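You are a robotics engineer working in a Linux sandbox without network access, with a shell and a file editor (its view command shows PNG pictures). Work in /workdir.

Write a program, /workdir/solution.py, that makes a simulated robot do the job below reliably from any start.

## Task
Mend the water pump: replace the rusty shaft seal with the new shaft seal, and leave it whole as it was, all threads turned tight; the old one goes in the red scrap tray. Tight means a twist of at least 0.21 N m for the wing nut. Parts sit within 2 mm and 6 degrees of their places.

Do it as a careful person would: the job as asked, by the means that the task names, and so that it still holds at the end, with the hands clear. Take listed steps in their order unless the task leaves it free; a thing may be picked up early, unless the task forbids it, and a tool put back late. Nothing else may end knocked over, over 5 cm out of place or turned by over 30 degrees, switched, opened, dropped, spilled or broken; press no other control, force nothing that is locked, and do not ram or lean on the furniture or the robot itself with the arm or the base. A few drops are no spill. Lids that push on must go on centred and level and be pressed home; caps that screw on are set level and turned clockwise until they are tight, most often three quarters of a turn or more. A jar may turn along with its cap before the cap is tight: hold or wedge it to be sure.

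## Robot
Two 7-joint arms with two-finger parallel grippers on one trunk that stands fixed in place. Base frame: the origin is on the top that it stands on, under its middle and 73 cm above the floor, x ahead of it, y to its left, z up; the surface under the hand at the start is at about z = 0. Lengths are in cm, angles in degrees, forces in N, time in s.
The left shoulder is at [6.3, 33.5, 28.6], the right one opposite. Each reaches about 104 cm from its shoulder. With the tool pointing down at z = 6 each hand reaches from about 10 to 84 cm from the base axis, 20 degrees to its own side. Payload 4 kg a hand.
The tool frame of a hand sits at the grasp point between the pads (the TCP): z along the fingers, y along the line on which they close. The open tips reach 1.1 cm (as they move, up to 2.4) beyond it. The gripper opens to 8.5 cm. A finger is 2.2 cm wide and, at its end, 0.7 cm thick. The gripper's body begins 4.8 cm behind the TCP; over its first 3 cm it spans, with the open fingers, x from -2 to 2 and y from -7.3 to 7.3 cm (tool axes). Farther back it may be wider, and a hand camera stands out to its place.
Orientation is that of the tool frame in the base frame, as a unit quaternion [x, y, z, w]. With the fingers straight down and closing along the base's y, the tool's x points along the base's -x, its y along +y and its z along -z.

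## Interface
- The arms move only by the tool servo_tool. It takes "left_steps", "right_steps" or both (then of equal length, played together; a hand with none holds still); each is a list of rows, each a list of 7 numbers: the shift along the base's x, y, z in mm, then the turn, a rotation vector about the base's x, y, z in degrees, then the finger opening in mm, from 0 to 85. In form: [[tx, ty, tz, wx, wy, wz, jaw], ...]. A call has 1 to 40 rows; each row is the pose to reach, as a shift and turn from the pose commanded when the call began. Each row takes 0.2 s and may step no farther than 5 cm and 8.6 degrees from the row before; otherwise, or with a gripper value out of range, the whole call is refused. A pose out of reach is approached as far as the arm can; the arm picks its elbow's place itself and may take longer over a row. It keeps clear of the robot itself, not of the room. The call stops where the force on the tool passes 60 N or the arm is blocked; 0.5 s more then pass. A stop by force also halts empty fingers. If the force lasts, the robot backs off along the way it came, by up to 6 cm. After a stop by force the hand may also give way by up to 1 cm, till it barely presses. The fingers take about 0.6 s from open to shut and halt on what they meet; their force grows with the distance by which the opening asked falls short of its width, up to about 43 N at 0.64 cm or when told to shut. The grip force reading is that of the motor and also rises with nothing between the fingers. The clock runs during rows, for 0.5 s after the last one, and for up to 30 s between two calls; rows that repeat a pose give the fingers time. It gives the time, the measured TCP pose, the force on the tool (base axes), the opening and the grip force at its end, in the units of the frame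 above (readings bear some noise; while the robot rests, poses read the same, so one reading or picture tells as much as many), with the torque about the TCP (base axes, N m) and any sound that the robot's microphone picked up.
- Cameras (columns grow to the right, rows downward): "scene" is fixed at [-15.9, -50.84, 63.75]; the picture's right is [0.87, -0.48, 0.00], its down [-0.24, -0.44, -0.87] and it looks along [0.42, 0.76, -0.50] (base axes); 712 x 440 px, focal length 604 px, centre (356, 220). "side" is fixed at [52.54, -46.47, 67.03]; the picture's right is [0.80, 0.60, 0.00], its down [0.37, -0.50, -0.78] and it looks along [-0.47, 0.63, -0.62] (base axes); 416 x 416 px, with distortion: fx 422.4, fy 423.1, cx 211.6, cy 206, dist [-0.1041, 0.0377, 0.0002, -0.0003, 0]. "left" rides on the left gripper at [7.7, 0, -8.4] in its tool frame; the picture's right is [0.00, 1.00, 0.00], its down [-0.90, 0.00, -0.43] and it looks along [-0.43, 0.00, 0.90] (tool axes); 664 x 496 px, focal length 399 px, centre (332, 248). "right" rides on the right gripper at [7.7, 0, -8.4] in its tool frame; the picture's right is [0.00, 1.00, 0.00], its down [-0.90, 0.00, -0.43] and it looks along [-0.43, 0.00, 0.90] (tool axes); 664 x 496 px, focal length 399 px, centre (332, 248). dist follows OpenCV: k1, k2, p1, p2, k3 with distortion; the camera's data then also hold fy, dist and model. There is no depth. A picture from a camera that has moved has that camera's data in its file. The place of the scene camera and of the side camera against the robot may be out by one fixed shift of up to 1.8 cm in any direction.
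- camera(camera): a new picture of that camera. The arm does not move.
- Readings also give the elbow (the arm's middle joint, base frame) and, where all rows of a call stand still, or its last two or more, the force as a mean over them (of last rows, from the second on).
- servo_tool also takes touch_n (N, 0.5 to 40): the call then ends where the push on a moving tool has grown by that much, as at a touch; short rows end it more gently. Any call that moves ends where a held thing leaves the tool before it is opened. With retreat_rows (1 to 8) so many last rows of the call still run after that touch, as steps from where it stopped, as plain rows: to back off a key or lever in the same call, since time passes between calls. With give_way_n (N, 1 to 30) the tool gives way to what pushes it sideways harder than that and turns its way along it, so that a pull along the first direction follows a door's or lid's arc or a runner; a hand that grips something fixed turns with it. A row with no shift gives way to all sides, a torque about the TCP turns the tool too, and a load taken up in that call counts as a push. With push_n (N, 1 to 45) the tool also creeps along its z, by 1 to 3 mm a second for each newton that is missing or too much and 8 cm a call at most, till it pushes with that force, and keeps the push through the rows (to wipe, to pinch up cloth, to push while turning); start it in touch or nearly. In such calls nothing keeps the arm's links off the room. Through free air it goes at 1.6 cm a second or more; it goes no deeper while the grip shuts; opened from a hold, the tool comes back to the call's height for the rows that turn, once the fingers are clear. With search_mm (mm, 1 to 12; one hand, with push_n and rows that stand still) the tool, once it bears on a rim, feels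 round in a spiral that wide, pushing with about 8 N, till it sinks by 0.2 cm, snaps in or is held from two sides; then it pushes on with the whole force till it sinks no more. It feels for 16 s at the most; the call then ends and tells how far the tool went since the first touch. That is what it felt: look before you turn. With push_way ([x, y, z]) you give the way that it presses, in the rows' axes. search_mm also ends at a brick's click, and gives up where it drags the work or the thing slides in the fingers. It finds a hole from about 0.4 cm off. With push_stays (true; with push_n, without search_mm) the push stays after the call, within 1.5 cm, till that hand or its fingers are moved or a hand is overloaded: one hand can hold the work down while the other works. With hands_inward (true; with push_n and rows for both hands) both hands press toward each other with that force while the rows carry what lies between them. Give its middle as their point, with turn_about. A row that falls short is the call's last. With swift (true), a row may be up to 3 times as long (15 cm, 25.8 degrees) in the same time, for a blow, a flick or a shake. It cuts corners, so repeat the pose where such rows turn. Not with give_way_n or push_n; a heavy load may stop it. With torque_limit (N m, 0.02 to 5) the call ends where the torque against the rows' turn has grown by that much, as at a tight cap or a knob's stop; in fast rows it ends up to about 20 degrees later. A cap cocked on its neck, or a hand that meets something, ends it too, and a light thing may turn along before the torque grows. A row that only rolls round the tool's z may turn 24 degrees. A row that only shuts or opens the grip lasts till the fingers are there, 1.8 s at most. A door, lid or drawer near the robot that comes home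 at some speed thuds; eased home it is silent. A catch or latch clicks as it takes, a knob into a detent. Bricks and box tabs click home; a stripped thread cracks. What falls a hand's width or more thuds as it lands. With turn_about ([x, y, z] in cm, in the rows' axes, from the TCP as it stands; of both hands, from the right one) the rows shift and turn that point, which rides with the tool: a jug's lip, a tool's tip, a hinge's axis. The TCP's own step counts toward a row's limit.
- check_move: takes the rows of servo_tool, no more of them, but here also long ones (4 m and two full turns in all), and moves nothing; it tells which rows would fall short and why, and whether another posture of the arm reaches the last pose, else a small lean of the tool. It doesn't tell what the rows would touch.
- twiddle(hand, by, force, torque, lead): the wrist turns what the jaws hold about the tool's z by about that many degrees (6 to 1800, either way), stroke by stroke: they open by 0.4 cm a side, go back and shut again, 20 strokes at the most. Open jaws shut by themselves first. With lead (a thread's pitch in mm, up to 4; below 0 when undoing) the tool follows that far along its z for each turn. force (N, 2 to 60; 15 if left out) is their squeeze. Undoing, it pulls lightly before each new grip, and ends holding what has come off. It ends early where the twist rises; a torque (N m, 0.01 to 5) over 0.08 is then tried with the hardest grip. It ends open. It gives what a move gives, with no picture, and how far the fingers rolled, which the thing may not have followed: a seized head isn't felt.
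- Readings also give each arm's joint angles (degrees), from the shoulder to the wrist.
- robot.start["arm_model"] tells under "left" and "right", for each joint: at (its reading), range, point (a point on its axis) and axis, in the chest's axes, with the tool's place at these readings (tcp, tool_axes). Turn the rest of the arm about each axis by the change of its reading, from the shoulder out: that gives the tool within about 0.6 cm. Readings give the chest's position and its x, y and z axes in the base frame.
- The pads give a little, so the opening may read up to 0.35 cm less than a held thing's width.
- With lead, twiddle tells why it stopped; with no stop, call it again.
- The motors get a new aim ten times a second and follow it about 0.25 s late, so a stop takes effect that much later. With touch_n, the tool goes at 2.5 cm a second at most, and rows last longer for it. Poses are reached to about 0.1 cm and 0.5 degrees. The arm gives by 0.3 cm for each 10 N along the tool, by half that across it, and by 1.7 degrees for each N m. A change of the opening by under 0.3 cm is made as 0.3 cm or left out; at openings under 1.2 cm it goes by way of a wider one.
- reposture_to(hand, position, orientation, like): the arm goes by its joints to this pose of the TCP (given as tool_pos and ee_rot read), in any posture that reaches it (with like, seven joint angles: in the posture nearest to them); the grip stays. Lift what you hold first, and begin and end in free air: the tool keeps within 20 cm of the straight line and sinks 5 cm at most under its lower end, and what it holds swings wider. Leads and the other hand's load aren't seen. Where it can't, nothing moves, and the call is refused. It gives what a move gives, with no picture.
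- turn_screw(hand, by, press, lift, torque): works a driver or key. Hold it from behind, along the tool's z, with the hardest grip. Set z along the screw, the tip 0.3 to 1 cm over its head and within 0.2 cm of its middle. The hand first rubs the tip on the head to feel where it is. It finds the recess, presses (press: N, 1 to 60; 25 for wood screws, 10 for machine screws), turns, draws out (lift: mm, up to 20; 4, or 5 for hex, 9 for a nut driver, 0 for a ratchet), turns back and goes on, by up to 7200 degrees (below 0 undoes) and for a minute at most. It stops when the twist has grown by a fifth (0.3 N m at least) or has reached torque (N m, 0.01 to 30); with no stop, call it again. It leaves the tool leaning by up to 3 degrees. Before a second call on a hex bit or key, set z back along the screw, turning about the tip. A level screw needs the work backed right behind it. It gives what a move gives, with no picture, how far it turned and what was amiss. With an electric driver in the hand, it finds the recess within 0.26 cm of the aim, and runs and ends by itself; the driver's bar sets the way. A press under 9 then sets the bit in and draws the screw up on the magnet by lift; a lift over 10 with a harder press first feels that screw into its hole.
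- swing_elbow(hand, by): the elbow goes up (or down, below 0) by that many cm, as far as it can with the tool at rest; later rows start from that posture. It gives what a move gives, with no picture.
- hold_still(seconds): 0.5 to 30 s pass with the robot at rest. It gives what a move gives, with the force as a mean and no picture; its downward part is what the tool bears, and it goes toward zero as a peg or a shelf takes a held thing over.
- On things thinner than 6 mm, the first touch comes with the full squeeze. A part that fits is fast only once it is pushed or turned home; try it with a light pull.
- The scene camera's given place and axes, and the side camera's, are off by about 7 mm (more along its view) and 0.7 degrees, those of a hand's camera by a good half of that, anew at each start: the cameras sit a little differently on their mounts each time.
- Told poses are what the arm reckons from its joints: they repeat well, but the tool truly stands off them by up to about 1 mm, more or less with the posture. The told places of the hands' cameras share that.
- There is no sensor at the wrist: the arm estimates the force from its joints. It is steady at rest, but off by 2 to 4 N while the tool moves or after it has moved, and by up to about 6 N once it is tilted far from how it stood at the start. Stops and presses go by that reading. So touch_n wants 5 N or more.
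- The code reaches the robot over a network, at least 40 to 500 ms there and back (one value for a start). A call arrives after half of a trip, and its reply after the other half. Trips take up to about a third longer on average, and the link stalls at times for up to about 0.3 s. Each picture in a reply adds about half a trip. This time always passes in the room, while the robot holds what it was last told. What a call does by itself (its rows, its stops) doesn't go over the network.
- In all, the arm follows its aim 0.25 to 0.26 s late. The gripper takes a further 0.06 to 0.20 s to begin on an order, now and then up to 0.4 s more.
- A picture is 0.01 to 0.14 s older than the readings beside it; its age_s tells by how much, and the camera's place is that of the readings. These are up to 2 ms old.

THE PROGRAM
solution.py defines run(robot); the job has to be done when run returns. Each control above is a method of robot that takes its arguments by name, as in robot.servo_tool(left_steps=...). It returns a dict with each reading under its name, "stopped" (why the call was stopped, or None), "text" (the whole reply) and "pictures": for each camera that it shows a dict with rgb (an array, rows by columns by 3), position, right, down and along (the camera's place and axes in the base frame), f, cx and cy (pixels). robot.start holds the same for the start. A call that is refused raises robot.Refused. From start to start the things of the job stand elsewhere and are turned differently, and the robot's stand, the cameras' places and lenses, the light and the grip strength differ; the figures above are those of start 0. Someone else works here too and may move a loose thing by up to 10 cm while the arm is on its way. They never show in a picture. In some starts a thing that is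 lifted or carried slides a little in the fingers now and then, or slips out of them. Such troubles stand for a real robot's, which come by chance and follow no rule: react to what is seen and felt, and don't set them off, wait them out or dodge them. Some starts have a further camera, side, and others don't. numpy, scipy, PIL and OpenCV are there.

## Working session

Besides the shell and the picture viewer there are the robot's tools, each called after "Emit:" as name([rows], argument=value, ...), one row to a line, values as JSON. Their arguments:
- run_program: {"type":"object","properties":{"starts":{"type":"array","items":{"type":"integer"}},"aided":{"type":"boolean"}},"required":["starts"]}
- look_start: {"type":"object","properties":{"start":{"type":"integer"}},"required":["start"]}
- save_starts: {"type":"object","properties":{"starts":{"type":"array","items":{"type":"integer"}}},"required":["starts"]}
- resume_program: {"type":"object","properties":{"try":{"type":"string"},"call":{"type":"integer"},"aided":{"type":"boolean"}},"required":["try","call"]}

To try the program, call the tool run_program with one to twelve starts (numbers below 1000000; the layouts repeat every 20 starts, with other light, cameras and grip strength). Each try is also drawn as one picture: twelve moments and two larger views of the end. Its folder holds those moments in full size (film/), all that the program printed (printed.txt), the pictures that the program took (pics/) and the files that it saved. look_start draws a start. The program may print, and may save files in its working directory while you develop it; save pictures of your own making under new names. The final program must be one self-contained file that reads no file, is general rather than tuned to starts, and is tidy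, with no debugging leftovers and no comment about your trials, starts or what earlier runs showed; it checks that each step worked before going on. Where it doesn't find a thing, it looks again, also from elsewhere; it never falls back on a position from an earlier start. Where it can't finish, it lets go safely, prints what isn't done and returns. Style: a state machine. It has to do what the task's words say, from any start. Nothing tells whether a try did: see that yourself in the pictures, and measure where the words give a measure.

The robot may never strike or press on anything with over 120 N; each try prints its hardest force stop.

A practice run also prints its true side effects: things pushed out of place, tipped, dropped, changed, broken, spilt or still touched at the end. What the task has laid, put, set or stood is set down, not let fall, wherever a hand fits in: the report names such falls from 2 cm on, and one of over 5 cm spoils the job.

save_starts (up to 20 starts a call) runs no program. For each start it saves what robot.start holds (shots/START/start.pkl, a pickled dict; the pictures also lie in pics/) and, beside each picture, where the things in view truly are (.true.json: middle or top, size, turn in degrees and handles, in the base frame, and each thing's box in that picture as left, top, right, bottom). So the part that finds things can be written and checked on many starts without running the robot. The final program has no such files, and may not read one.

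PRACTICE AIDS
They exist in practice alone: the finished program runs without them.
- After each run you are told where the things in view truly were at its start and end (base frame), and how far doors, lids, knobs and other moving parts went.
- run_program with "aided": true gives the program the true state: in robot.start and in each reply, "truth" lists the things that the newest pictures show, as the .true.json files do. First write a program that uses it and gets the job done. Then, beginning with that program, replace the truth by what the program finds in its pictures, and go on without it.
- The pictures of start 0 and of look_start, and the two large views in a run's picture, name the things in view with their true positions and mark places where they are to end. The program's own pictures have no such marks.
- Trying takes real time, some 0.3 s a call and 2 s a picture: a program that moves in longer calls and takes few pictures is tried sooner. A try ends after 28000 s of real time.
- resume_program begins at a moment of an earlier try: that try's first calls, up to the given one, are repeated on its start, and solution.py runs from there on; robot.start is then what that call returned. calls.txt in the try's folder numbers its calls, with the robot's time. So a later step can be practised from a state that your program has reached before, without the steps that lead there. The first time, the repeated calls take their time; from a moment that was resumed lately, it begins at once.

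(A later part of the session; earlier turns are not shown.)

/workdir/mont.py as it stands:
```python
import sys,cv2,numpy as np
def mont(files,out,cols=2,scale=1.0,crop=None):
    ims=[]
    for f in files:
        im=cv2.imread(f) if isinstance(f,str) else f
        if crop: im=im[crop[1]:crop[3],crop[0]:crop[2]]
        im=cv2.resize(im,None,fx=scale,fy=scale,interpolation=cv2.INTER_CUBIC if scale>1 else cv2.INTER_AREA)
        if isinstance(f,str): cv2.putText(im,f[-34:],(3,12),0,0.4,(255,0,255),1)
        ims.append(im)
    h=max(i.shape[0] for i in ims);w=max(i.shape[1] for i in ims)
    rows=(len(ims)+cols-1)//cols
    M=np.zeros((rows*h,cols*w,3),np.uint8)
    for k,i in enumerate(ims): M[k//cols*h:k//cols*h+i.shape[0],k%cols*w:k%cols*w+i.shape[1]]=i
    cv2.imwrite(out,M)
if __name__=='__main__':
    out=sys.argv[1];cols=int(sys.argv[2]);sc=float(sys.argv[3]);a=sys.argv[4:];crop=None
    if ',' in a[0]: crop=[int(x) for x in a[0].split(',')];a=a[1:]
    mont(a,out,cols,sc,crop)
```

View /workdir/v/a.png

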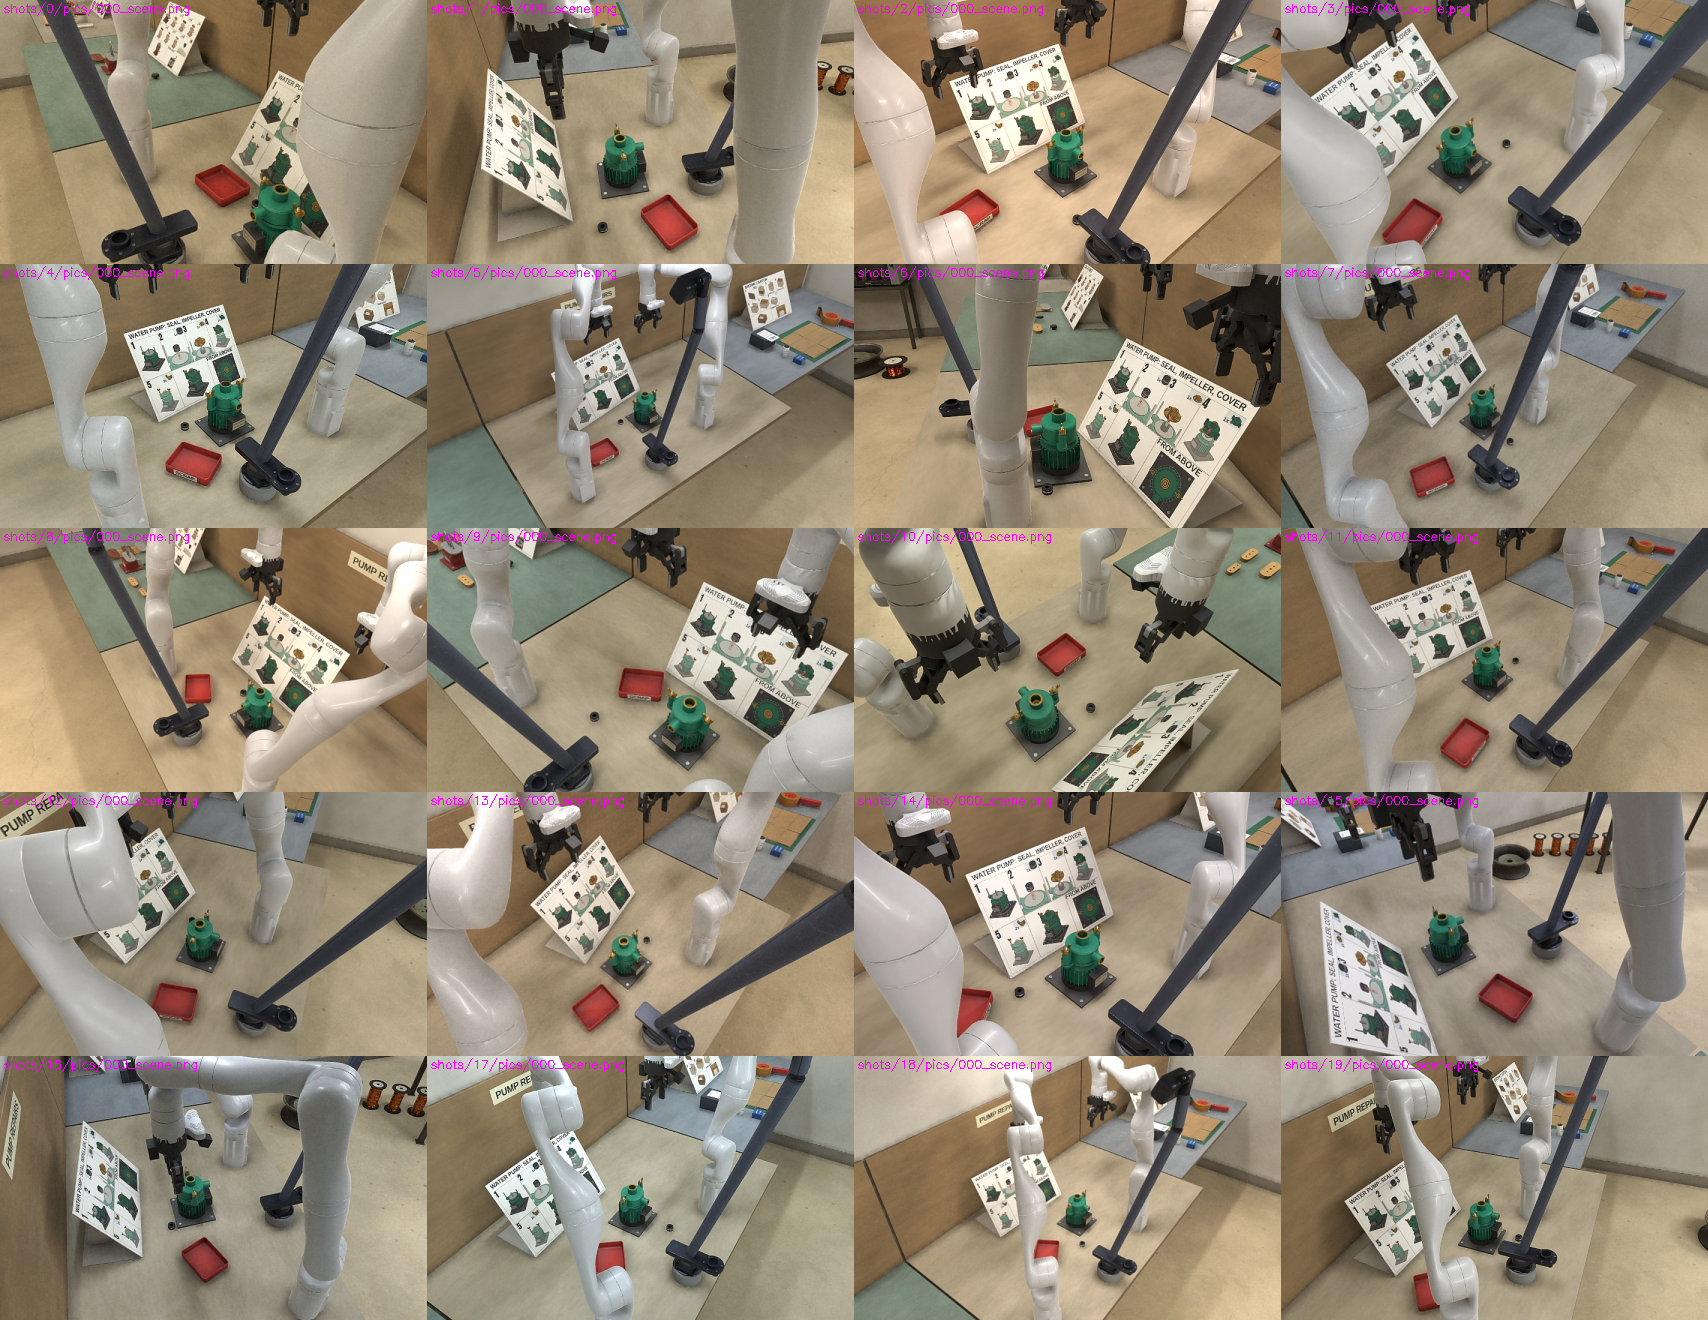

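View /workdir/v/b.png

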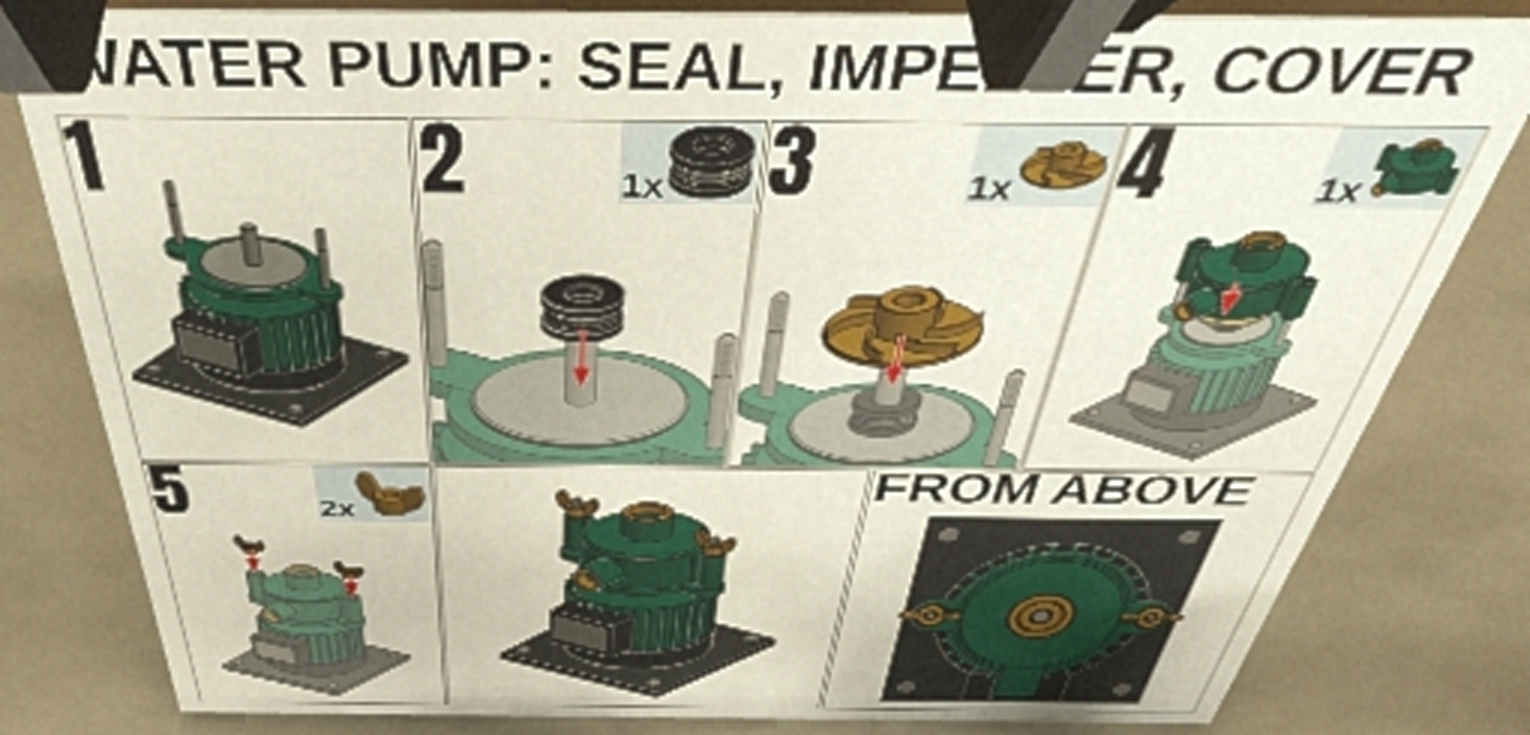

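```bash
cd /workdir && cat > lib0.py <<'E'
import numpy as np, cv2, pickle, time
from scipy.spatial.transform import Rotation as Rot
DOWN=Rot.from_quat([0,1,0,0])
def down(yaw,tilt=0.0):
    return Rot.from_euler('z',yaw,degrees=True)*Rot.from_euler('y',tilt,degrees=True)*DOWN
class Arm:
    def __init__(s,robot,side):
        s.robot=robot;s.side=side;s.note(robot.start);s.jaw=min(85,s.width*10)
        if robot.start[side+'_grasp_force']>3: s.jaw=max(0,s.jaw-7)
    def note(s,r):
        s.r=r;h=s.side
        s.p=np.array(r[h+'_tool_pos'],float);s.R=Rot.from_quat(r[h+'_ee_rot']);s.width=r[h+'_width']
        s.F=np.array(r[h+'_contact_force']);s.T=np.array(r[h+'_torque']);s.q=r[h+'_joint angles']
        return r
    def show(s,tag=''):
        e=(s.R*DOWN.inv()).as_euler('ZYX',degrees=True)
        print(tag,'t',s.r['t'],'p',s.p,'ypr',e.round(2),'w',s.width,'g',s.r[s.side+'_grasp_force'],'F',s.F,'T',s.T,'q',s.q,'stop',s.r['stopped'])
        ex=[l for l in s.r['text'].split('\n') if not l.startswith(('t:','left_','right_','chest'))]
        if ex: print('    >>',' | '.join(ex)[:700])
    def rows(s,p=None,R=None,jaw=None,step=3.0,turn=8.0,n=None):
        p=s.p if p is None else np.array(p,float);R=s.R if R is None else R
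        if jaw is not None: s.jaw=jaw
        d=p-s.p;w=(R*s.R.inv()).as_rotvec(degrees=True)
        n=n or int(max(1,np.ceil(np.linalg.norm(d)/step),np.ceil(np.linalg.norm(w)/turn)))
        return [[*(d*10*k/n),*(w*k/n),s.jaw] for k in range(1,n+1)]
    def servo(s,rows,**k):
        rows=[[float(x) for x in r] for r in rows]
        return s.note(s.robot.servo_tool(**{s.side+'_steps':rows},**k))
    def go(s,p=None,R=None,jaw=None,step=3.0,turn=8.0,n=None,**k):
        return s.servo(s.rows(p,R,jaw,step,turn,n),**k)
    def by(s,d,n=None,step=3.0,**k):
        return s.go(s.p+np.array(d,float),n=n,step=step,**k)
    def grip(s,jaw):
        s.jaw=jaw;return s.servo([[0,0,0,0,0,0,jaw]])
    def pic(s):
        r=s.robot.camera(camera=s.side);s.lastpic=r
        return r['pictures'][s.side]
def truth(r,name):
    t=r['truth']
    if isinstance(t,dict): t=t['things']
    return [x for x in t if x['name']==name and 'centre' in x]
def look_at(a,target,dist,yaw,tilt):
    R=down(yaw,tilt)
    al=R.apply([-0.43,0,0.903]);c=np.array(target)-al*dist
    a.go(c-R.apply([7.7,0,-8.4]),R)
E
cat > e1.py <<'E'
def run(robot):
    a=Arm(robot,'right');l=Arm(robot,'left')
    print(robot.start['truth'])
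    l.go([30,35,40]);l.show();print(l.r.keys(), l.r['pictures'].keys())
    P=np.array([24,-7,14.])
    for yaw,tilt,dist in [(0,25,36),(0,25,20),(0,0,20),(45,0,20),(90,0,20),(135,0,20),(90,-30,22),(45,-35,22),(0,0,25),(-45,0,20),(-90,0,20),(-135,0,20),(-179,0,20)]:
        look_at(a,P,dist,yaw,tilt);a.show(str((yaw,tilt,dist)));a.pic()
    print(a.lastpic.keys(),a.lastpic['text'])
E
cat lib0.py e1.py > solution.py
```

```text
(no output)
```

Emit:
run_program(starts=[0], aided=true)

```text
start 0: the program ran to its end; ended at 32 s after 27 calls; force stops 0; side effects: none; picture: runs/002_start0/film.png
truly, at the start (base frame, cm): new shaft seal middle [28.1, 5.7, 0.8], turned -69.0 degrees; brass impeller middle [24.0, -7.0, 13.2], turned -90.0 degrees; pump cover middle [22.8, -7.0, 13.4], turned -90.0 degrees; wing nut middle [24.0, -1.4, 15.0], turned -90.0 degrees; wing nut middle [24.0, -12.6, 15.0], turned -90.0 degrees; red scrap tray top [23.8, 16.3, 0.4], turned 98.0 degrees; leaflet middle [42.8, 6.3, 13.3], turned -91.0 degrees; red scrap tray middle [23.8, 16.3, 1.5], turned 98.0 degrees
truly, at the end (base frame, cm): new shaft seal middle [28.1, 5.7, 0.8], turned -69.0 degrees; brass impeller middle [24.0, -7.0, 13.2], turned -90.0 degrees; pump cover middle [22.8, -7.0, 13.4], turned -90.0 degrees; wing nut middle [24.0, -1.4, 15.0], turned -90.0 degrees; wing nut middle [24.0, -12.6, 15.0], turned -90.0 degrees; red scrap tray top [23.8, 16.3, 0.4], turned 98.0 degrees; leaflet middle [42.8, 6.3, 13.3], turned -91.0 degrees; red scrap tray middle [23.8, 16.3, 1.5], turned 98.0 degrees
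 -7.86 23.69] ypr [ 8.968e+01 -2.400e-01  8.000e-02] w 8.51 g 0.1 F [ 0.5  2.  -1.4] T [-0.19  0.07 -0.13] q [-9.3, 31.5, -91.1, 113.7, 33.6, 70.2, 175.3] stop None
    >> right joints allow a turn about the tool's z of: [360.0, -40.0]
(135, 0, 20) t 15.5 p [24.55 -7.65 23.58] ypr [134.97  -0.34  -0.23] w 8.51 g 0.1 F [2.4 1.5 0.3] T [-0.11  0.31 -0.05] q [13.0, 75.7, -129.3, 113.5, 58.0, 117.3, 175.3] stop None
    >> right joints allow a turn about the tool's z of: [360.0, 0.0]
(90, -30, 22) t 17.9 p [ 24.04 -14.29  23.07] ypr [ 89.89 -29.9    0.11] w 8.51 g 0.1 F [ 0.5  2.5 -1. ] T [-0.08  0.12 -0.05] q [-21.8, 80.2, -145.8, 137.3, 57.8, 92.4, 141.6] stop None
    >> right joints allow a turn about the tool's z of: [360.0, -50.0]
(45, -35, 22) t 19.5 p [ 21.97 -13.71  22.81] ypr [ 73.97 -31.27  -0.33] w 8.51 g 0.1 F [0.8 0.7 0.1] T [ 0.27 -0.01 -0.21] q [-29.3, 63.6, -141.8, 144.9, 60.3, 75.5, 121.2] stop None
    >> right hand out of reach, approached as far as the arm can: row 3 (row 3: joint 4 at its end (1 is at the shoulder); short by 0.8 cm and 6.0 degrees) | right joints allow a turn about the tool's z of: [360.0, -60.0]
(0, 0, 25) t 22.5 p [20.95 -6.98 28.22] ypr [ 0.11 -0.34 -0.11] w 8.51 g 0.1 F [ 0.2  0.4 -0.3] T [ 0.14 -0.16 -0.13] q [-8.5, 29.9, -99.0, 108.9, 30.5, 78.2, 81.4] stop None
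    >> right joints allow a turn about the tool's z of: [290.0, -140.0]
(-45, 0, 20) t 24.7 p [23.41 -6.33 23.63] ypr [-45.18   0.32  -0.13] w 8.51 g 0.0 F [1.5 2.1 0.1] T [-0.22 -0.01 -0.06] q [-3.3, 22.9, -78.3, 112.2, 24.6, 65.0, 49.8] stop None
    >> right joints allow a turn about the tool's z of: [250.0, -180.0]
(-90, 0, 20) t 26.9 p [23.96 -6.18 23.71] ypr [-8.992e+01 -2.400e-01  8.000e-02] w 8.51 g 0.1 F [ 0.2  1.7 -2. ] T [-0.12 -0.02 -0.12] q [4.2, 16.1, -63.5, 111.5, 16.4, 62.4, 15.5] stop None
    >> right joints allow a turn about the tool's z of: [200.0, -220.0]
(-135, 0, 20) t 29.1 p [24.61 -6.32 23.6 ] ypr [-134.97    0.      0.  ] w 8.51 g 0.0 F [ 0.7  0.7 -1. ] T [ 0.    0.12 -0.11] q [11.6, 12.7, -51.1, 111.5, 11.3, 60.9, -22.6] stop None
    >> right joints allow a turn about the tool's z of: [160.0, -260.0]
(-179, 0, 20) t 31.4 p [24.99 -6.98 23.69] ypr [-1.7897e+02 -1.1000e-01 -1.2000e-01] w 8.51 g 0.1 F [ 0.2 -0.3 -0.3] T [ 0.11  0.12 -0.23] q [17.2, 10.2, -41.7, 112.2, 7.6, 60.4, -61.2] stop None
    >> right joints allow a turn about the tool's z of: [120.0, -310.0]
dict_keys(['stopped', 'text', 'taken', 'truth', 'pictures']) taken
```

```bash
cd /workdir && cut -c1-400 runs/002_start0/printed.txt | head -14; ls runs/002_start0 runs/002_start0/pics | head -70; cat runs/002_start0/calls.txt | cut -c1-200 | head -8
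```

```text
[{'name': 'new shaft seal', 'centre': [28.1, 5.7, 0.8], 'size': [2.6, 2.6, 1.5], 'yaw': -69.0, 'tilt': 0, 'foot_top_z': [0.0, 1.5]}, {'name': 'brass impeller', 'centre': [24.0, -7.0, 13.2], 'size': [5.8, 5.8, 1.9], 'yaw': -90.0, 'tilt': 0, 'foot_top_z': [12.2, 14.1]}, {'name': 'pump cover', 'centre': [22.8, -7.0, 13.4], 'size': [12.9, 10.8, 6.0], 'yaw': -90.0, 'tilt': 0, 'foot_top_z': [10.4, 16.4]
 t 2.4 p [29.97 34.97 39.94] ypr [ 0.    0.   -0.23] w 8.51 g 0.0 F [-1.7 -0.8 -1.5] T [ 0.34 -0.37  0.14] q [32.0, -12.8, 27.7, 99.2, 5.7, 92.0, 175.4] stop None
    >> left joints allow a turn about the tool's z of: [0.0, -360.0]
dict_keys(['stopped', 'text', 't', 'left_tool_pos', 'left_ee_rot', 'left_contact_force', 'left_torque', 'left_width', 'left_grasp_force', 'left_joint angles', 'left_elbow', 'right_tool_pos', 'right_ee_rot', 'right_contact_force', 'right_torque', 'right_width', 'right_grasp_force', 'right_joint angles', 'right_elbow', "left joints allow a turn about the tool's z of", 'chest position', 'chest axes',
(0, 25, 36) t 4.0 p [27.09 -6.99 39.11] ypr [-0.05 24.96 -0.25] w 8.51 g 0.1 F [1.5 2.6 0. ] T [-0.15  0.03  0.04] q [33.3, 16.2, -5.6, 77.2, -14.2, 106.0, 139.4] stop None
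    >> right joints allow a turn about the tool's z of: [340.0, -40.0]
(0, 25, 20) t 6.3 p [27.32 -7.   23.18] ypr [ 0.18 24.96  0.27] w 8.51 g 0.0 F [-0.3  2.2  0.1] T [-0.16 -0.18  0.11] q [33.1, 22.8, -5.2, 98.4, -13.5, 79.2, 146.8] stop None
    >> right joints allow a turn about the tool's z of: [360.0, -30.0]
(0, 0, 20) t 8.1 p [23.11 -7.05 23.61] ypr [-0.11  0.11  0.23] w 8.51 g 0.0 F [ 0.5  1.2 -0.2] T [ 0.09  0.1  -0.21] q [47.6, 5.7, -9.4, 114.8, 0.8, 59.5, 122.6] stop None
    >> right joints allow a turn about the tool's z of: [300.0, -50.0]
(45, 0, 20) t 10.4 p [23.37 -7.62 23.71] ypr [45.13  0.19 -0.17] w 8.51 g 0.0 F [ 1.6  2.  -0.1] T [-0.21  0.21 -0.15] q [43.2, 5.6, -13.5, 114.8, 1.7, 60.0, 167.7] stop None
    >> right joints allow a turn about the tool's z of: [340.0, -10.0]
(90, 0, 20) t 13.3 p [24.01 -7.86 23.69] ypr [ 8.968e+01 -2.400e-01  8.000e-02] w 8.51 g 0.1 F [ 0.5  2.  -1.4] T [-0.19  0.07 -0.13] q [-9.3, 31.5, -91.1, 113.7, 33.6, 70.2, 175.3] stop None
    >> right joints allow a turn about the tool's z of: [360.0, -40.0]
runs/002_start0:
calls.txt
film
film.png
pics
printed.txt
solution.py

runs/002_start0/pics:
000_left.json
000_left.png
000_right.json
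000_right.png
000_scene.json
000_scene.png
000_side.json
000_side.png
003_right.json
003_right.png
006_right.json
006_right.png
008_right.json
008_right.png
010_right.json
010_right.png
013_right.json
013_right.png
015_right.json
015_right.png
017_right.json
017_right.png
020_right.json
020_right.png
022_right.json
022_right.png
025_right.json
025_right.png
027_right.json
027_right.png
029_right.json
029_right.png
032_right.json
032_right.png
1 2.4 s servo_tool
2 4.0 s servo_tool
3 4.2 s camera
4 6.3 s servo_tool
5 6.5 s camera
6 8.1 s servo_tool
7 8.3 s camera
8 10.4 s servo_tool
```

```bash
cd /workdir && python3 mont.py v/a.png 3 1 $(ls runs/002_start0/pics/0{03,06,08,13,17,32}_right.png)
```

```text
(no output)
```

View /workdir/v/a.png

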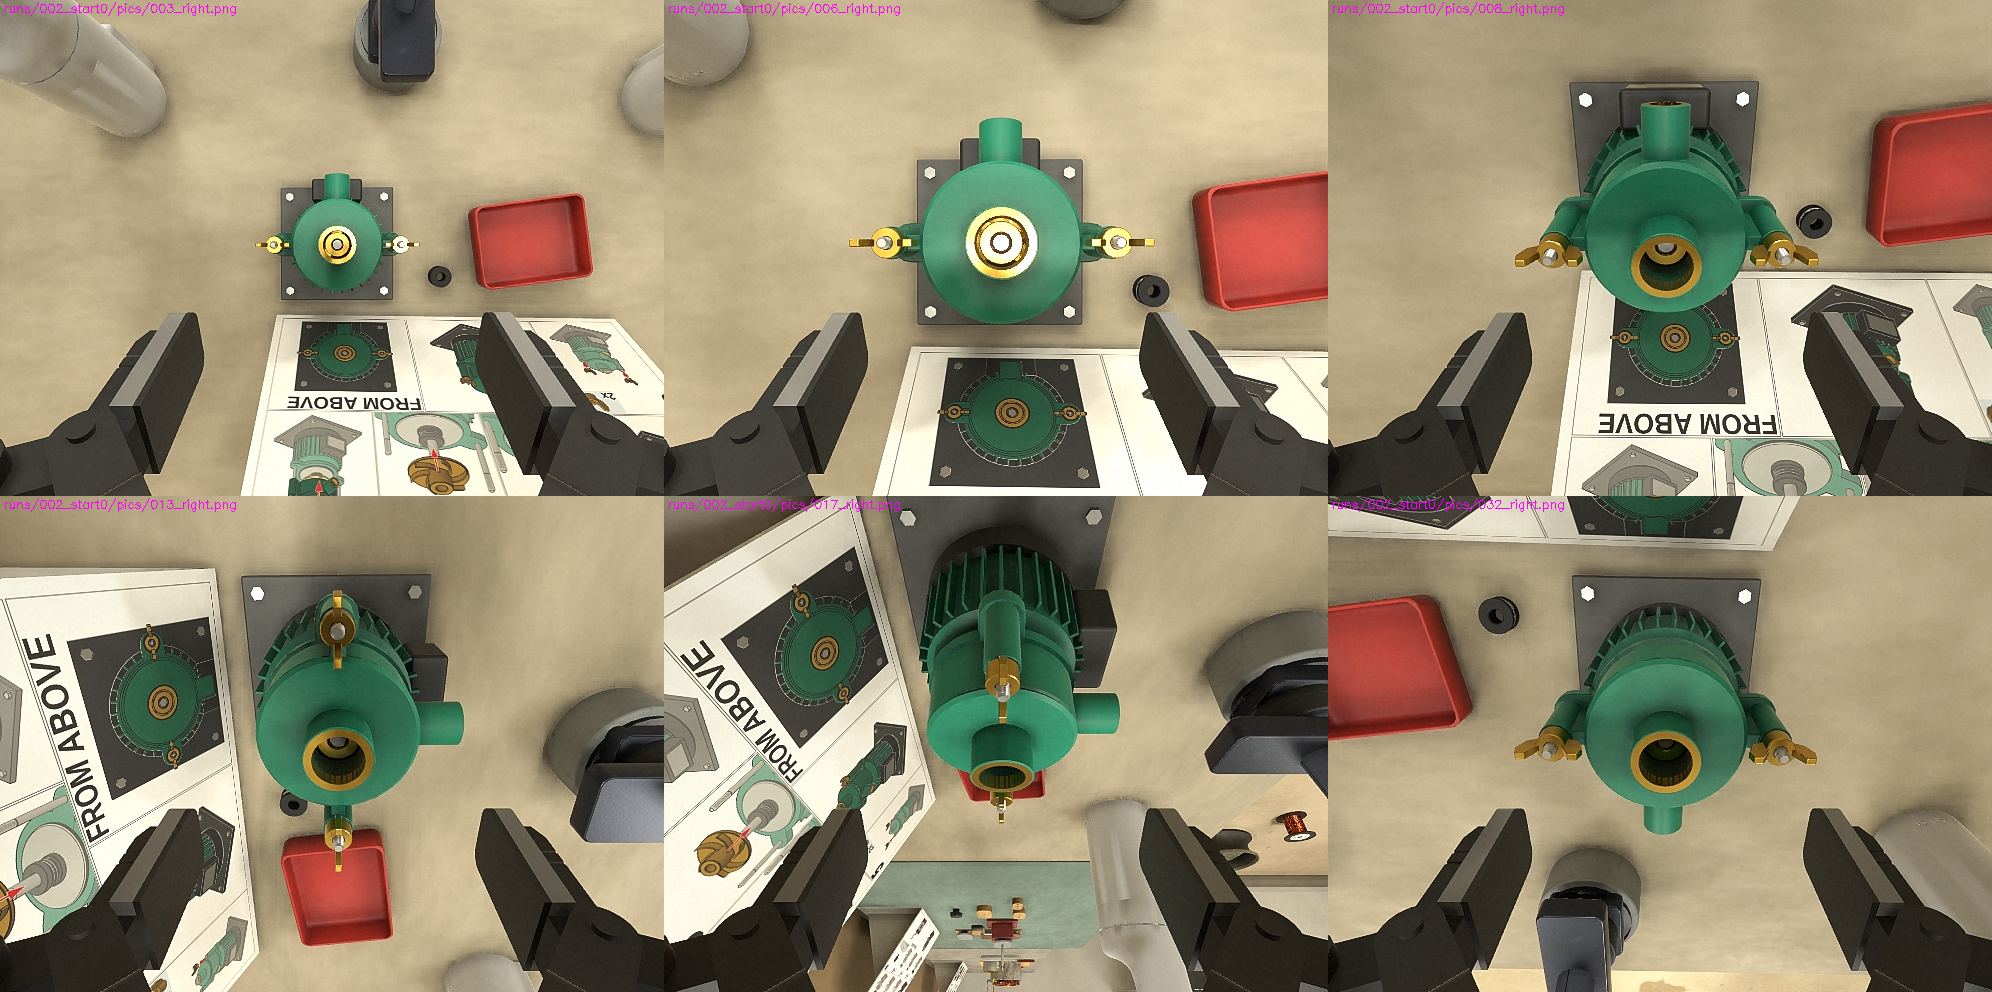

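```bash
cd /workdir && python3 -c "
from mont import *
d='runs/002_start0/pics/'
def c(f,x,y,r=50): return cv2.imread(d+f+'_right.png')[y-r:y+r,x-r:x+r]
mont([c('006',222,243),c('008',222,255),c('008',455,255),c('017',338,185),c('013',338,135),c('032',222,255)],'v/a.png',3,5)
mont([d+'020_right.png'],'v/b.png',1,3,[200,60,500,380])
"
```

```text
(no output)
```

View /workdir/v/a.png

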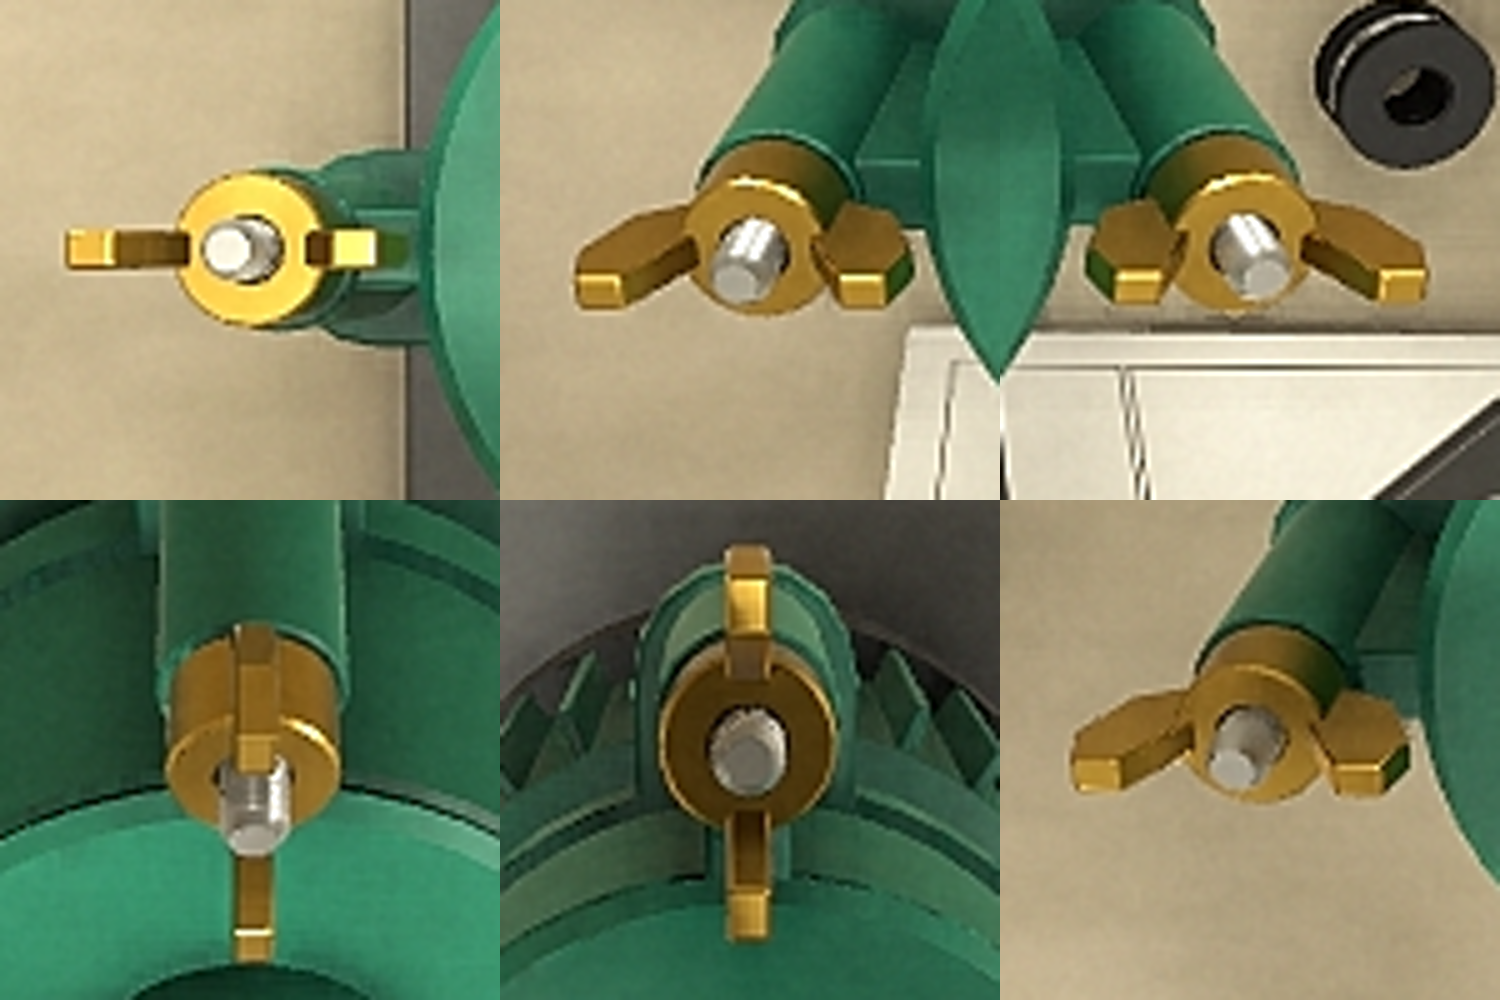

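```bash
cd /workdir && cat > e2.py <<'E'
def nuts(a):
    a.pic();print('   ',[(x['centre'],x['yaw'],x['tilt'],x['foot_top_z']) for x in truth(a.lastpic,'wing nut')])
def run(robot):
    a=Arm(robot,'right');l=Arm(robot,'left')
    l.go([30,35,40],down(30))
    N=np.array([24,-12.6,0])
    a.go(N+[0,0,24],down(-180),jaw=40);a.show();nuts(a)
    a.go(N+[0,0,17.0],down(-180),step=1.5);a.show();nuts(a)
    for k in range(6):
        a.grip(0);a.show('grip');nuts(a)
        a.servo([[0,0,0,0,0,15*i,0] for i in range(1,13)]);a.show('turned');nuts(a)
        a.grip(40)
        a.servo([[0,0,0,0,0,-22.5*i,40] for i in range(1,9)]);a.show('back');nuts(a)
E
cat lib0.py e2.py > solution.py
```

```text
(no output)
```

Emit:
run_program(starts=[0], aided=true)

```text
start 0: the program ran to its end; ended at 69 s after 47 calls; force stops 0; side effects: none; picture: runs/003_start0/film.png
truly, at the start (base frame, cm): new shaft seal middle [28.1, 5.7, 0.8], turned -69.0 degrees; brass impeller middle [24.0, -7.0, 13.2], turned -90.0 degrees; pump cover middle [22.8, -7.0, 13.4], turned -90.0 degrees; wing nut middle [24.0, -1.4, 15.0], turned -90.0 degrees; wing nut middle [24.0, -12.6, 15.0], turned -90.0 degrees; red scrap tray top [23.8, 16.3, 0.4], turned 98.0 degrees; leaflet middle [42.8, 6.3, 13.3], turned -91.0 degrees; red scrap tray middle [23.8, 16.3, 1.5], turned 98.0 degrees
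truly, at the end (base frame, cm): new shaft seal middle [28.1, 5.7, 0.8], turned -69.0 degrees; brass impeller middle [24.0, -7.0, 13.2], turned -90.0 degrees; pump cover middle [22.8, -7.0, 13.4], turned -90.0 degrees; wing nut middle [24.0, -1.4, 15.0], turned -90.0 degrees; wing nut middle [24.0, -12.6, 15.3], turned -91.0 degrees; red scrap tray top [23.8, 16.3, 0.4], turned 98.0 degrees; leaflet middle [42.8, 6.3, 13.3], turned -91.0 degrees; red scrap tray middle [23.8, 16.3, 1.5], turned 98.0 degrees
0], -90.0, 0, [14.1, 16.0]), ([24.0, -12.6, 15.2], -91.0, 0, [14.3, 16.2])]
back t 48.6 p [ 24.02 -12.6   16.96] ypr [ 1.7977e+02  1.1000e-01 -3.4000e-01] w 4.01 g 0.2 F [0.6 1.3 0.2] T [-0.19  0.09 -0.1 ] q [54.8, 6.7, 7.4, 129.0, -1.5, 44.0, -46.6] stop None
    >> right joints allow a turn about the tool's z of: [130.0, -230.0]
    [([24.0, -1.4, 15.0], -90.0, 0, [14.1, 16.0]), ([24.0, -12.6, 15.2], -91.0, 0, [14.3, 16.2])]
grip t 50.2 p [ 24.03 -12.61  16.95] ypr [180.     0.23  -0.34] w 3.15 g 42.5 F [0.5 0.7 0.6] T [-0.21  0.09 -0.12] q [54.7, 6.7, 7.2, 128.9, -1.4, 44.1, -46.5] stop None
    >> right joints allow a turn about the tool's z of: [130.0, -230.0]
    [([24.0, -1.4, 15.0], -90.0, 0, [14.1, 16.0]), ([24.0, -12.6, 15.2], -91.0, 0, [14.3, 16.2])]
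turned t 53.8 p [ 23.99 -12.58  17.  ] ypr [-0.23  0.11 -0.23] w 3.15 g 42.3 F [-0.6  1.3 -0.9] T [-0.04 -0.05 -0.14] q [-12.7, 29.3, -82.8, 126.7, 36.2, 55.4, 88.2] stop None
    >> right joints allow a turn about the tool's z of: [300.0, -140.0]
    [([24.0, -1.4, 15.0], -90.0, 0, [14.1, 16.0]), ([24.0, -12.6, 15.3], 89.0, 0, [14.3, 16.2])]
back t 58.7 p [ 24.03 -12.62  16.96] ypr [179.65   0.46  -0.35] w 4.01 g 0.0 F [0.9 2.8 0. ] T [-0.3   0.   -0.09] q [58.6, 6.6, 11.3, 129.2, -1.7, 44.0, -46.5] stop None
    >> right joints allow a turn about the tool's z of: [130.0, -230.0]
    [([24.0, -1.4, 15.0], -90.0, 0, [14.1, 16.0]), ([24.0, -12.6, 15.3], 89.0, 0, [14.3, 16.2])]
grip t 60.5 p [ 24.03 -12.59  16.97] ypr [179.77   0.46  -0.34] w 3.15 g 43.2 F [0.4 3.7 0.4] T [-0.29 -0.06 -0.13] q [58.5, 6.6, 11.1, 129.1, -1.6, 44.0, -46.5] stop None
    >> right joints allow a turn about the tool's z of: [130.0, -230.0]
    [([24.0, -1.4, 15.0], -90.0, 0, [14.1, 16.0]), ([24.0, -12.6, 15.3], 89.0, 0, [14.3, 16.2])]
turned t 64.0 p [ 23.99 -12.59  17.02] ypr [ 0.11  0.11 -0.11] w 3.15 g 43.1 F [ 1.2  1.4 -1.2] T [-0.11  0.11 -0.14] q [-12.9, 28.8, -82.3, 126.7, 35.6, 55.0, 89.3] stop None
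    >> right joints allow a turn about the tool's z of: [300.0, -140.0]
    [([24.0, -1.4, 15.0], -90.0, 0, [14.1, 16.0]), ([24.0, -12.6, 15.3], -91.0, 0, [14.4, 16.3])]
back t 68.7 p [ 24.03 -12.62  16.97] ypr [ 1.7966e+02  1.1000e-01 -4.6000e-01] w 4.01 g 0.0 F [1.1 1.9 0.5] T [-0.05  0.03 -0.02] q [60.8, 6.6, 14.1, 129.2, -2.6, 44.1, -45.3] stop None
    >> right joints allow a turn about the tool's z of: [130.0, -230.0]
    [([24.0, -1.4, 15.0], -90.0, 0, [14.1, 16.0]), ([24.0, -12.6, 15.3], -91.0, 0, [14.4, 16.3])]
```

```bash
cd /workdir && d=$(ls -d runs/* | tail -1); grep -v 'allow a turn' $d/printed.txt | head -24; ls $d/pics/*right.png | head -30 | xargs -n1 basename | xargs
```

```text
 t 7.7 p [ 23.99 -12.6   24.04] ypr [180.    -0.23   0.23] w 4.05 g 0.0 F [ 0.5 -0.5 -1. ] T [ 0.21 -0.07 -0.05] q [32.0, 0.6, -16.4, 119.4, 0.2, 60.3, -48.5] stop None
    [([24.0, -1.4, 15.0], -90.0, 0, [14.1, 16.0]), ([24.0, -12.6, 15.0], -90.0, 0, [14.1, 16.0])]
 t 9.7 p [ 24.03 -12.59  16.96] ypr [-1.7989e+02 -1.1000e-01 -2.3000e-01] w 4.05 g 0.0 F [ 0.3  0.3 -0.2] T [ 0.14  0.01 -0.05] q [33.0, 7.8, -16.7, 128.0, 3.0, 44.5, -51.6] stop None
    [([24.0, -1.4, 15.0], -90.0, 0, [14.1, 16.0]), ([24.0, -12.6, 15.0], -90.0, 0, [14.1, 16.0])]
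grip t 11.2 p [ 24.03 -12.58  17.01] ypr [-179.89    0.     -0.23] w 3.15 g 42.6 F [0.3 1.2 0. ] T [ 0.1   0.02 -0.12] q [33.0, 7.7, -16.7, 128.0, 3.0, 44.5, -51.6] stop None
    [([24.0, -1.4, 15.0], -90.0, 0, [14.1, 16.0]), ([24.0, -12.6, 15.0], -90.0, 0, [14.1, 16.0])]
turned t 14.7 p [ 23.98 -12.59  17.06] ypr [ 0.11  0.   -0.11] w 3.15 g 42.6 F [ 0.7 -0.3  3.6] T [ 0.39  0.12 -0.08] q [-13.2, 35.8, -89.3, 126.7, 42.2, 60.7, 80.2] stop None
    [([24.0, -1.4, 15.0], -90.0, 0, [14.1, 16.0]), ([24.0, -12.6, 15.1], 90.0, 0, [14.1, 16.0])]
back t 19.3 p [ 23.98 -12.63  16.97] ypr [179.77   0.23  -0.34] w 4.01 g 0.2 F [1.2 0.9 0.1] T [ 0.08  0.09 -0.2 ] q [46.5, 6.9, -1.9, 128.7, 0.3, 44.0, -48.7] stop None
    [([24.0, -1.4, 15.0], -90.0, 0, [14.1, 16.0]), ([24.0, -12.6, 15.1], 90.0, 0, [14.1, 16.0])]
grip t 20.9 p [ 23.99 -12.61  16.98] ypr [-179.89    0.23   -0.23] w 3.15 g 42.5 F [1.1 0.8 0.5] T [ 0.05  0.03 -0.23] q [46.4, 6.9, -2.1, 128.6, 0.3, 44.2, -48.6] stop None
    [([24.0, -1.4, 15.0], -90.0, 0, [14.1, 16.0]), ([24.0, -12.6, 15.1], 90.0, 0, [14.1, 16.0])]
turned t 24.4 p [ 24.   -12.59  17.04] ypr [-0.11 -0.11 -0.11] w 3.15 g 42.7 F [-0.5  1.5 -1. ] T [-0.04  0.04 -0.21] q [-13.2, 31.5, -85.2, 126.8, 38.5, 57.1, 85.3] stop None
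    [([24.0, -1.4, 15.0], -90.0, 0, [14.1, 16.0]), ([24.0, -12.6, 15.1], -90.0, 0, [14.2, 16.1])]
back t 29.0 p [ 24.03 -12.59  16.98] ypr [ 1.7988e+02  1.1000e-01 -4.6000e-01] w 4.01 g 0.0 F [ 0.3  0.6 -0.9] T [ 0.1   0.04 -0.14] q [51.6, 6.8, 3.9, 128.8, -0.9, 44.1, -47.2] stop None
    [([24.0, -1.4, 15.0], -90.0, 0, [14.1, 16.0]), ([24.0, -12.6, 15.1], -90.0, 0, [14.2, 16.1])]
grip t 30.5 p [ 24.01 -12.59  16.97] ypr [-1.7977e+02  1.2000e-01 -3.4000e-01] w 3.15 g 42.8 F [ 0.1  0.8 -0.4] T [ 0.06  0.04 -0.12] q [51.5, 6.7, 3.7, 128.8, -0.8, 44.1, -47.1] stop None
    [([24.0, -1.4, 15.0], -90.0, 0, [14.1, 16.0]), ([24.0, -12.6, 15.1], -90.0, 0, [14.2, 16.1])]
turned t 34.0 p [ 23.99 -12.58  16.99] ypr [ 0.23 -0.11 -0.23] w 3.15 g 43.4 F [-0.8  0.3 -2.1] T [ 0.19  0.04 -0.08] q [-13.0, 31.8, -85.4, 126.7, 38.8, 57.4, 85.1] stop None
    [([24.0, -1.4, 15.0], -90.0, 0, [14.1, 16.0]), ([24.0, -12.6, 15.2], 90.0, 0, [14.2, 16.1])]
back t 38.6 p [ 24.   -12.62  16.95] ypr [179.66   0.34  -0.23] w 4.01 g 0.0 F [0.5 0.8 0.1] T [ 0.12 -0.01 -0.1 ] q [50.2, 6.8, 2.0, 128.9, -0.2, 44.0, -48.4] stop None
    [([24.0, -1.4, 15.0], -90.0, 0, [14.1, 16.0]), ([24.0, -12.6, 15.2], 89.0, 0, [14.2, 16.1])]
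grip t 40.2 p [ 24.01 -12.61  16.95] ypr [-180.      0.34    0.  ] w 3.15 g 42.7 F [0.4 1.9 0.3] T [-0.06  0.05 -0.12] q [50.3, 6.9, 1.8, 128.7, 0.1, 44.2, -48.6] stop None
    [([24.0, -1.4, 15.0], -90.0, 0, [14.1, 16.0]), ([24.0, -12.6, 15.2], 89.0, 0, [14.2, 16.1])]
000_right.png 004_right.png 006_right.png 008_right.png 011_right.png 014_right.png 017_right.png 019_right.png 023_right.png 025_right.png 027_right.png 031_right.png 034_right.png 036_right.png 040_right.png 042_right.png 045_right.png 049_right.png 051_right.png 054_right.png 057_right.png
```

```bash
cd /workdir && sed -i "s/if not l.startswith(('t:','left_','right_','chest'))\]/if not l.startswith(('t:','left_','right_','chest')) and 'allow a turn' not in l]/; s/^DOWN=/np.set_printoptions(suppress=True,precision=3,linewidth=200)\nDOWN=/" lib0.py && cat > e2.py <<'E'
def nuts(a):
    a.pic();print('   ',[(x['centre'],x['yaw'],x['tilt'],x['foot_top_z']) for x in truth(a.lastpic,'wing nut')])
def run(robot):
    a=Arm(robot,'right');l=Arm(robot,'left')
    l.go([30,35,40],down(30))
    for y,yaw in [(-12.6,-90),(-1.4,-180)]:
        N=np.array([24,y,0])
        a.go(N+[0,0,24],down(yaw),jaw=40);a.show();nuts(a)
        a.go(N+[0,0,17.0],down(yaw),step=1.5);a.show();nuts(a)
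        a.grip(0);a.show('grip');nuts(a)
        for k in range(2):
            a.note(robot.twiddle(hand='right',by=-720,force=30,lead=-1));a.show('tw');nuts(a)
        a.grip(40);a.by([0,0,6])
    print('.'*3000)
E
cat lib0.py e2.py > solution.py
```

```text
(no output)
```

Emit:
run_program(starts=[0], aided=true)

```text
start 0: the program ran to its end; ended at 286 s after 25 calls; force stops 0; side effects: none; picture: runs/004_start0/film.png
truly, at the start (base frame, cm): new shaft seal middle [28.1, 5.7, 0.8], turned -69.0 degrees; brass impeller middle [24.0, -7.0, 13.2], turned -90.0 degrees; pump cover middle [22.8, -7.0, 13.4], turned -90.0 degrees; wing nut middle [24.0, -1.4, 15.0], turned -90.0 degrees; wing nut middle [24.0, -12.6, 15.0], turned -90.0 degrees; red scrap tray top [23.8, 16.3, 0.4], turned 98.0 degrees; leaflet middle [42.8, 6.3, 13.3], turned -91.0 degrees; red scrap tray middle [23.8, 16.3, 1.5], turned 98.0 degrees
truly, at the end (base frame, cm): new shaft seal middle [28.1, 5.7, 0.8], turned -69.0 degrees; brass impeller middle [24.0, -7.0, 13.2], turned -90.0 degrees; pump cover middle [22.8, -7.0, 13.4], turned -90.0 degrees; wing nut middle [24.0, -1.4, 15.4], turned -91.0 degrees; wing nut middle [24.0, -12.6, 15.1], turned -3.0 degrees; red scrap tray top [23.8, 16.3, 0.4], turned 98.0 degrees; leaflet middle [42.8, 6.3, 13.3], turned -91.0 degrees; red scrap tray middle [23.8, 16.3, 1.5], turned 98.0 degrees
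................................................................................................................................................................................................................................................................................................................................................................................................................................................................................................................................................................................................................................................................................................................................................................................................................................................................................................................................................................................................................................................................................................................................................................................................................................................................................................................................................................................................................................................................................................................................................................................................................................................................................................................................................................................................................................................................................................................................................................................................................................................................................................................................................................................................................................................................................................................................................................................................................................................................................................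...................................................................................................
```

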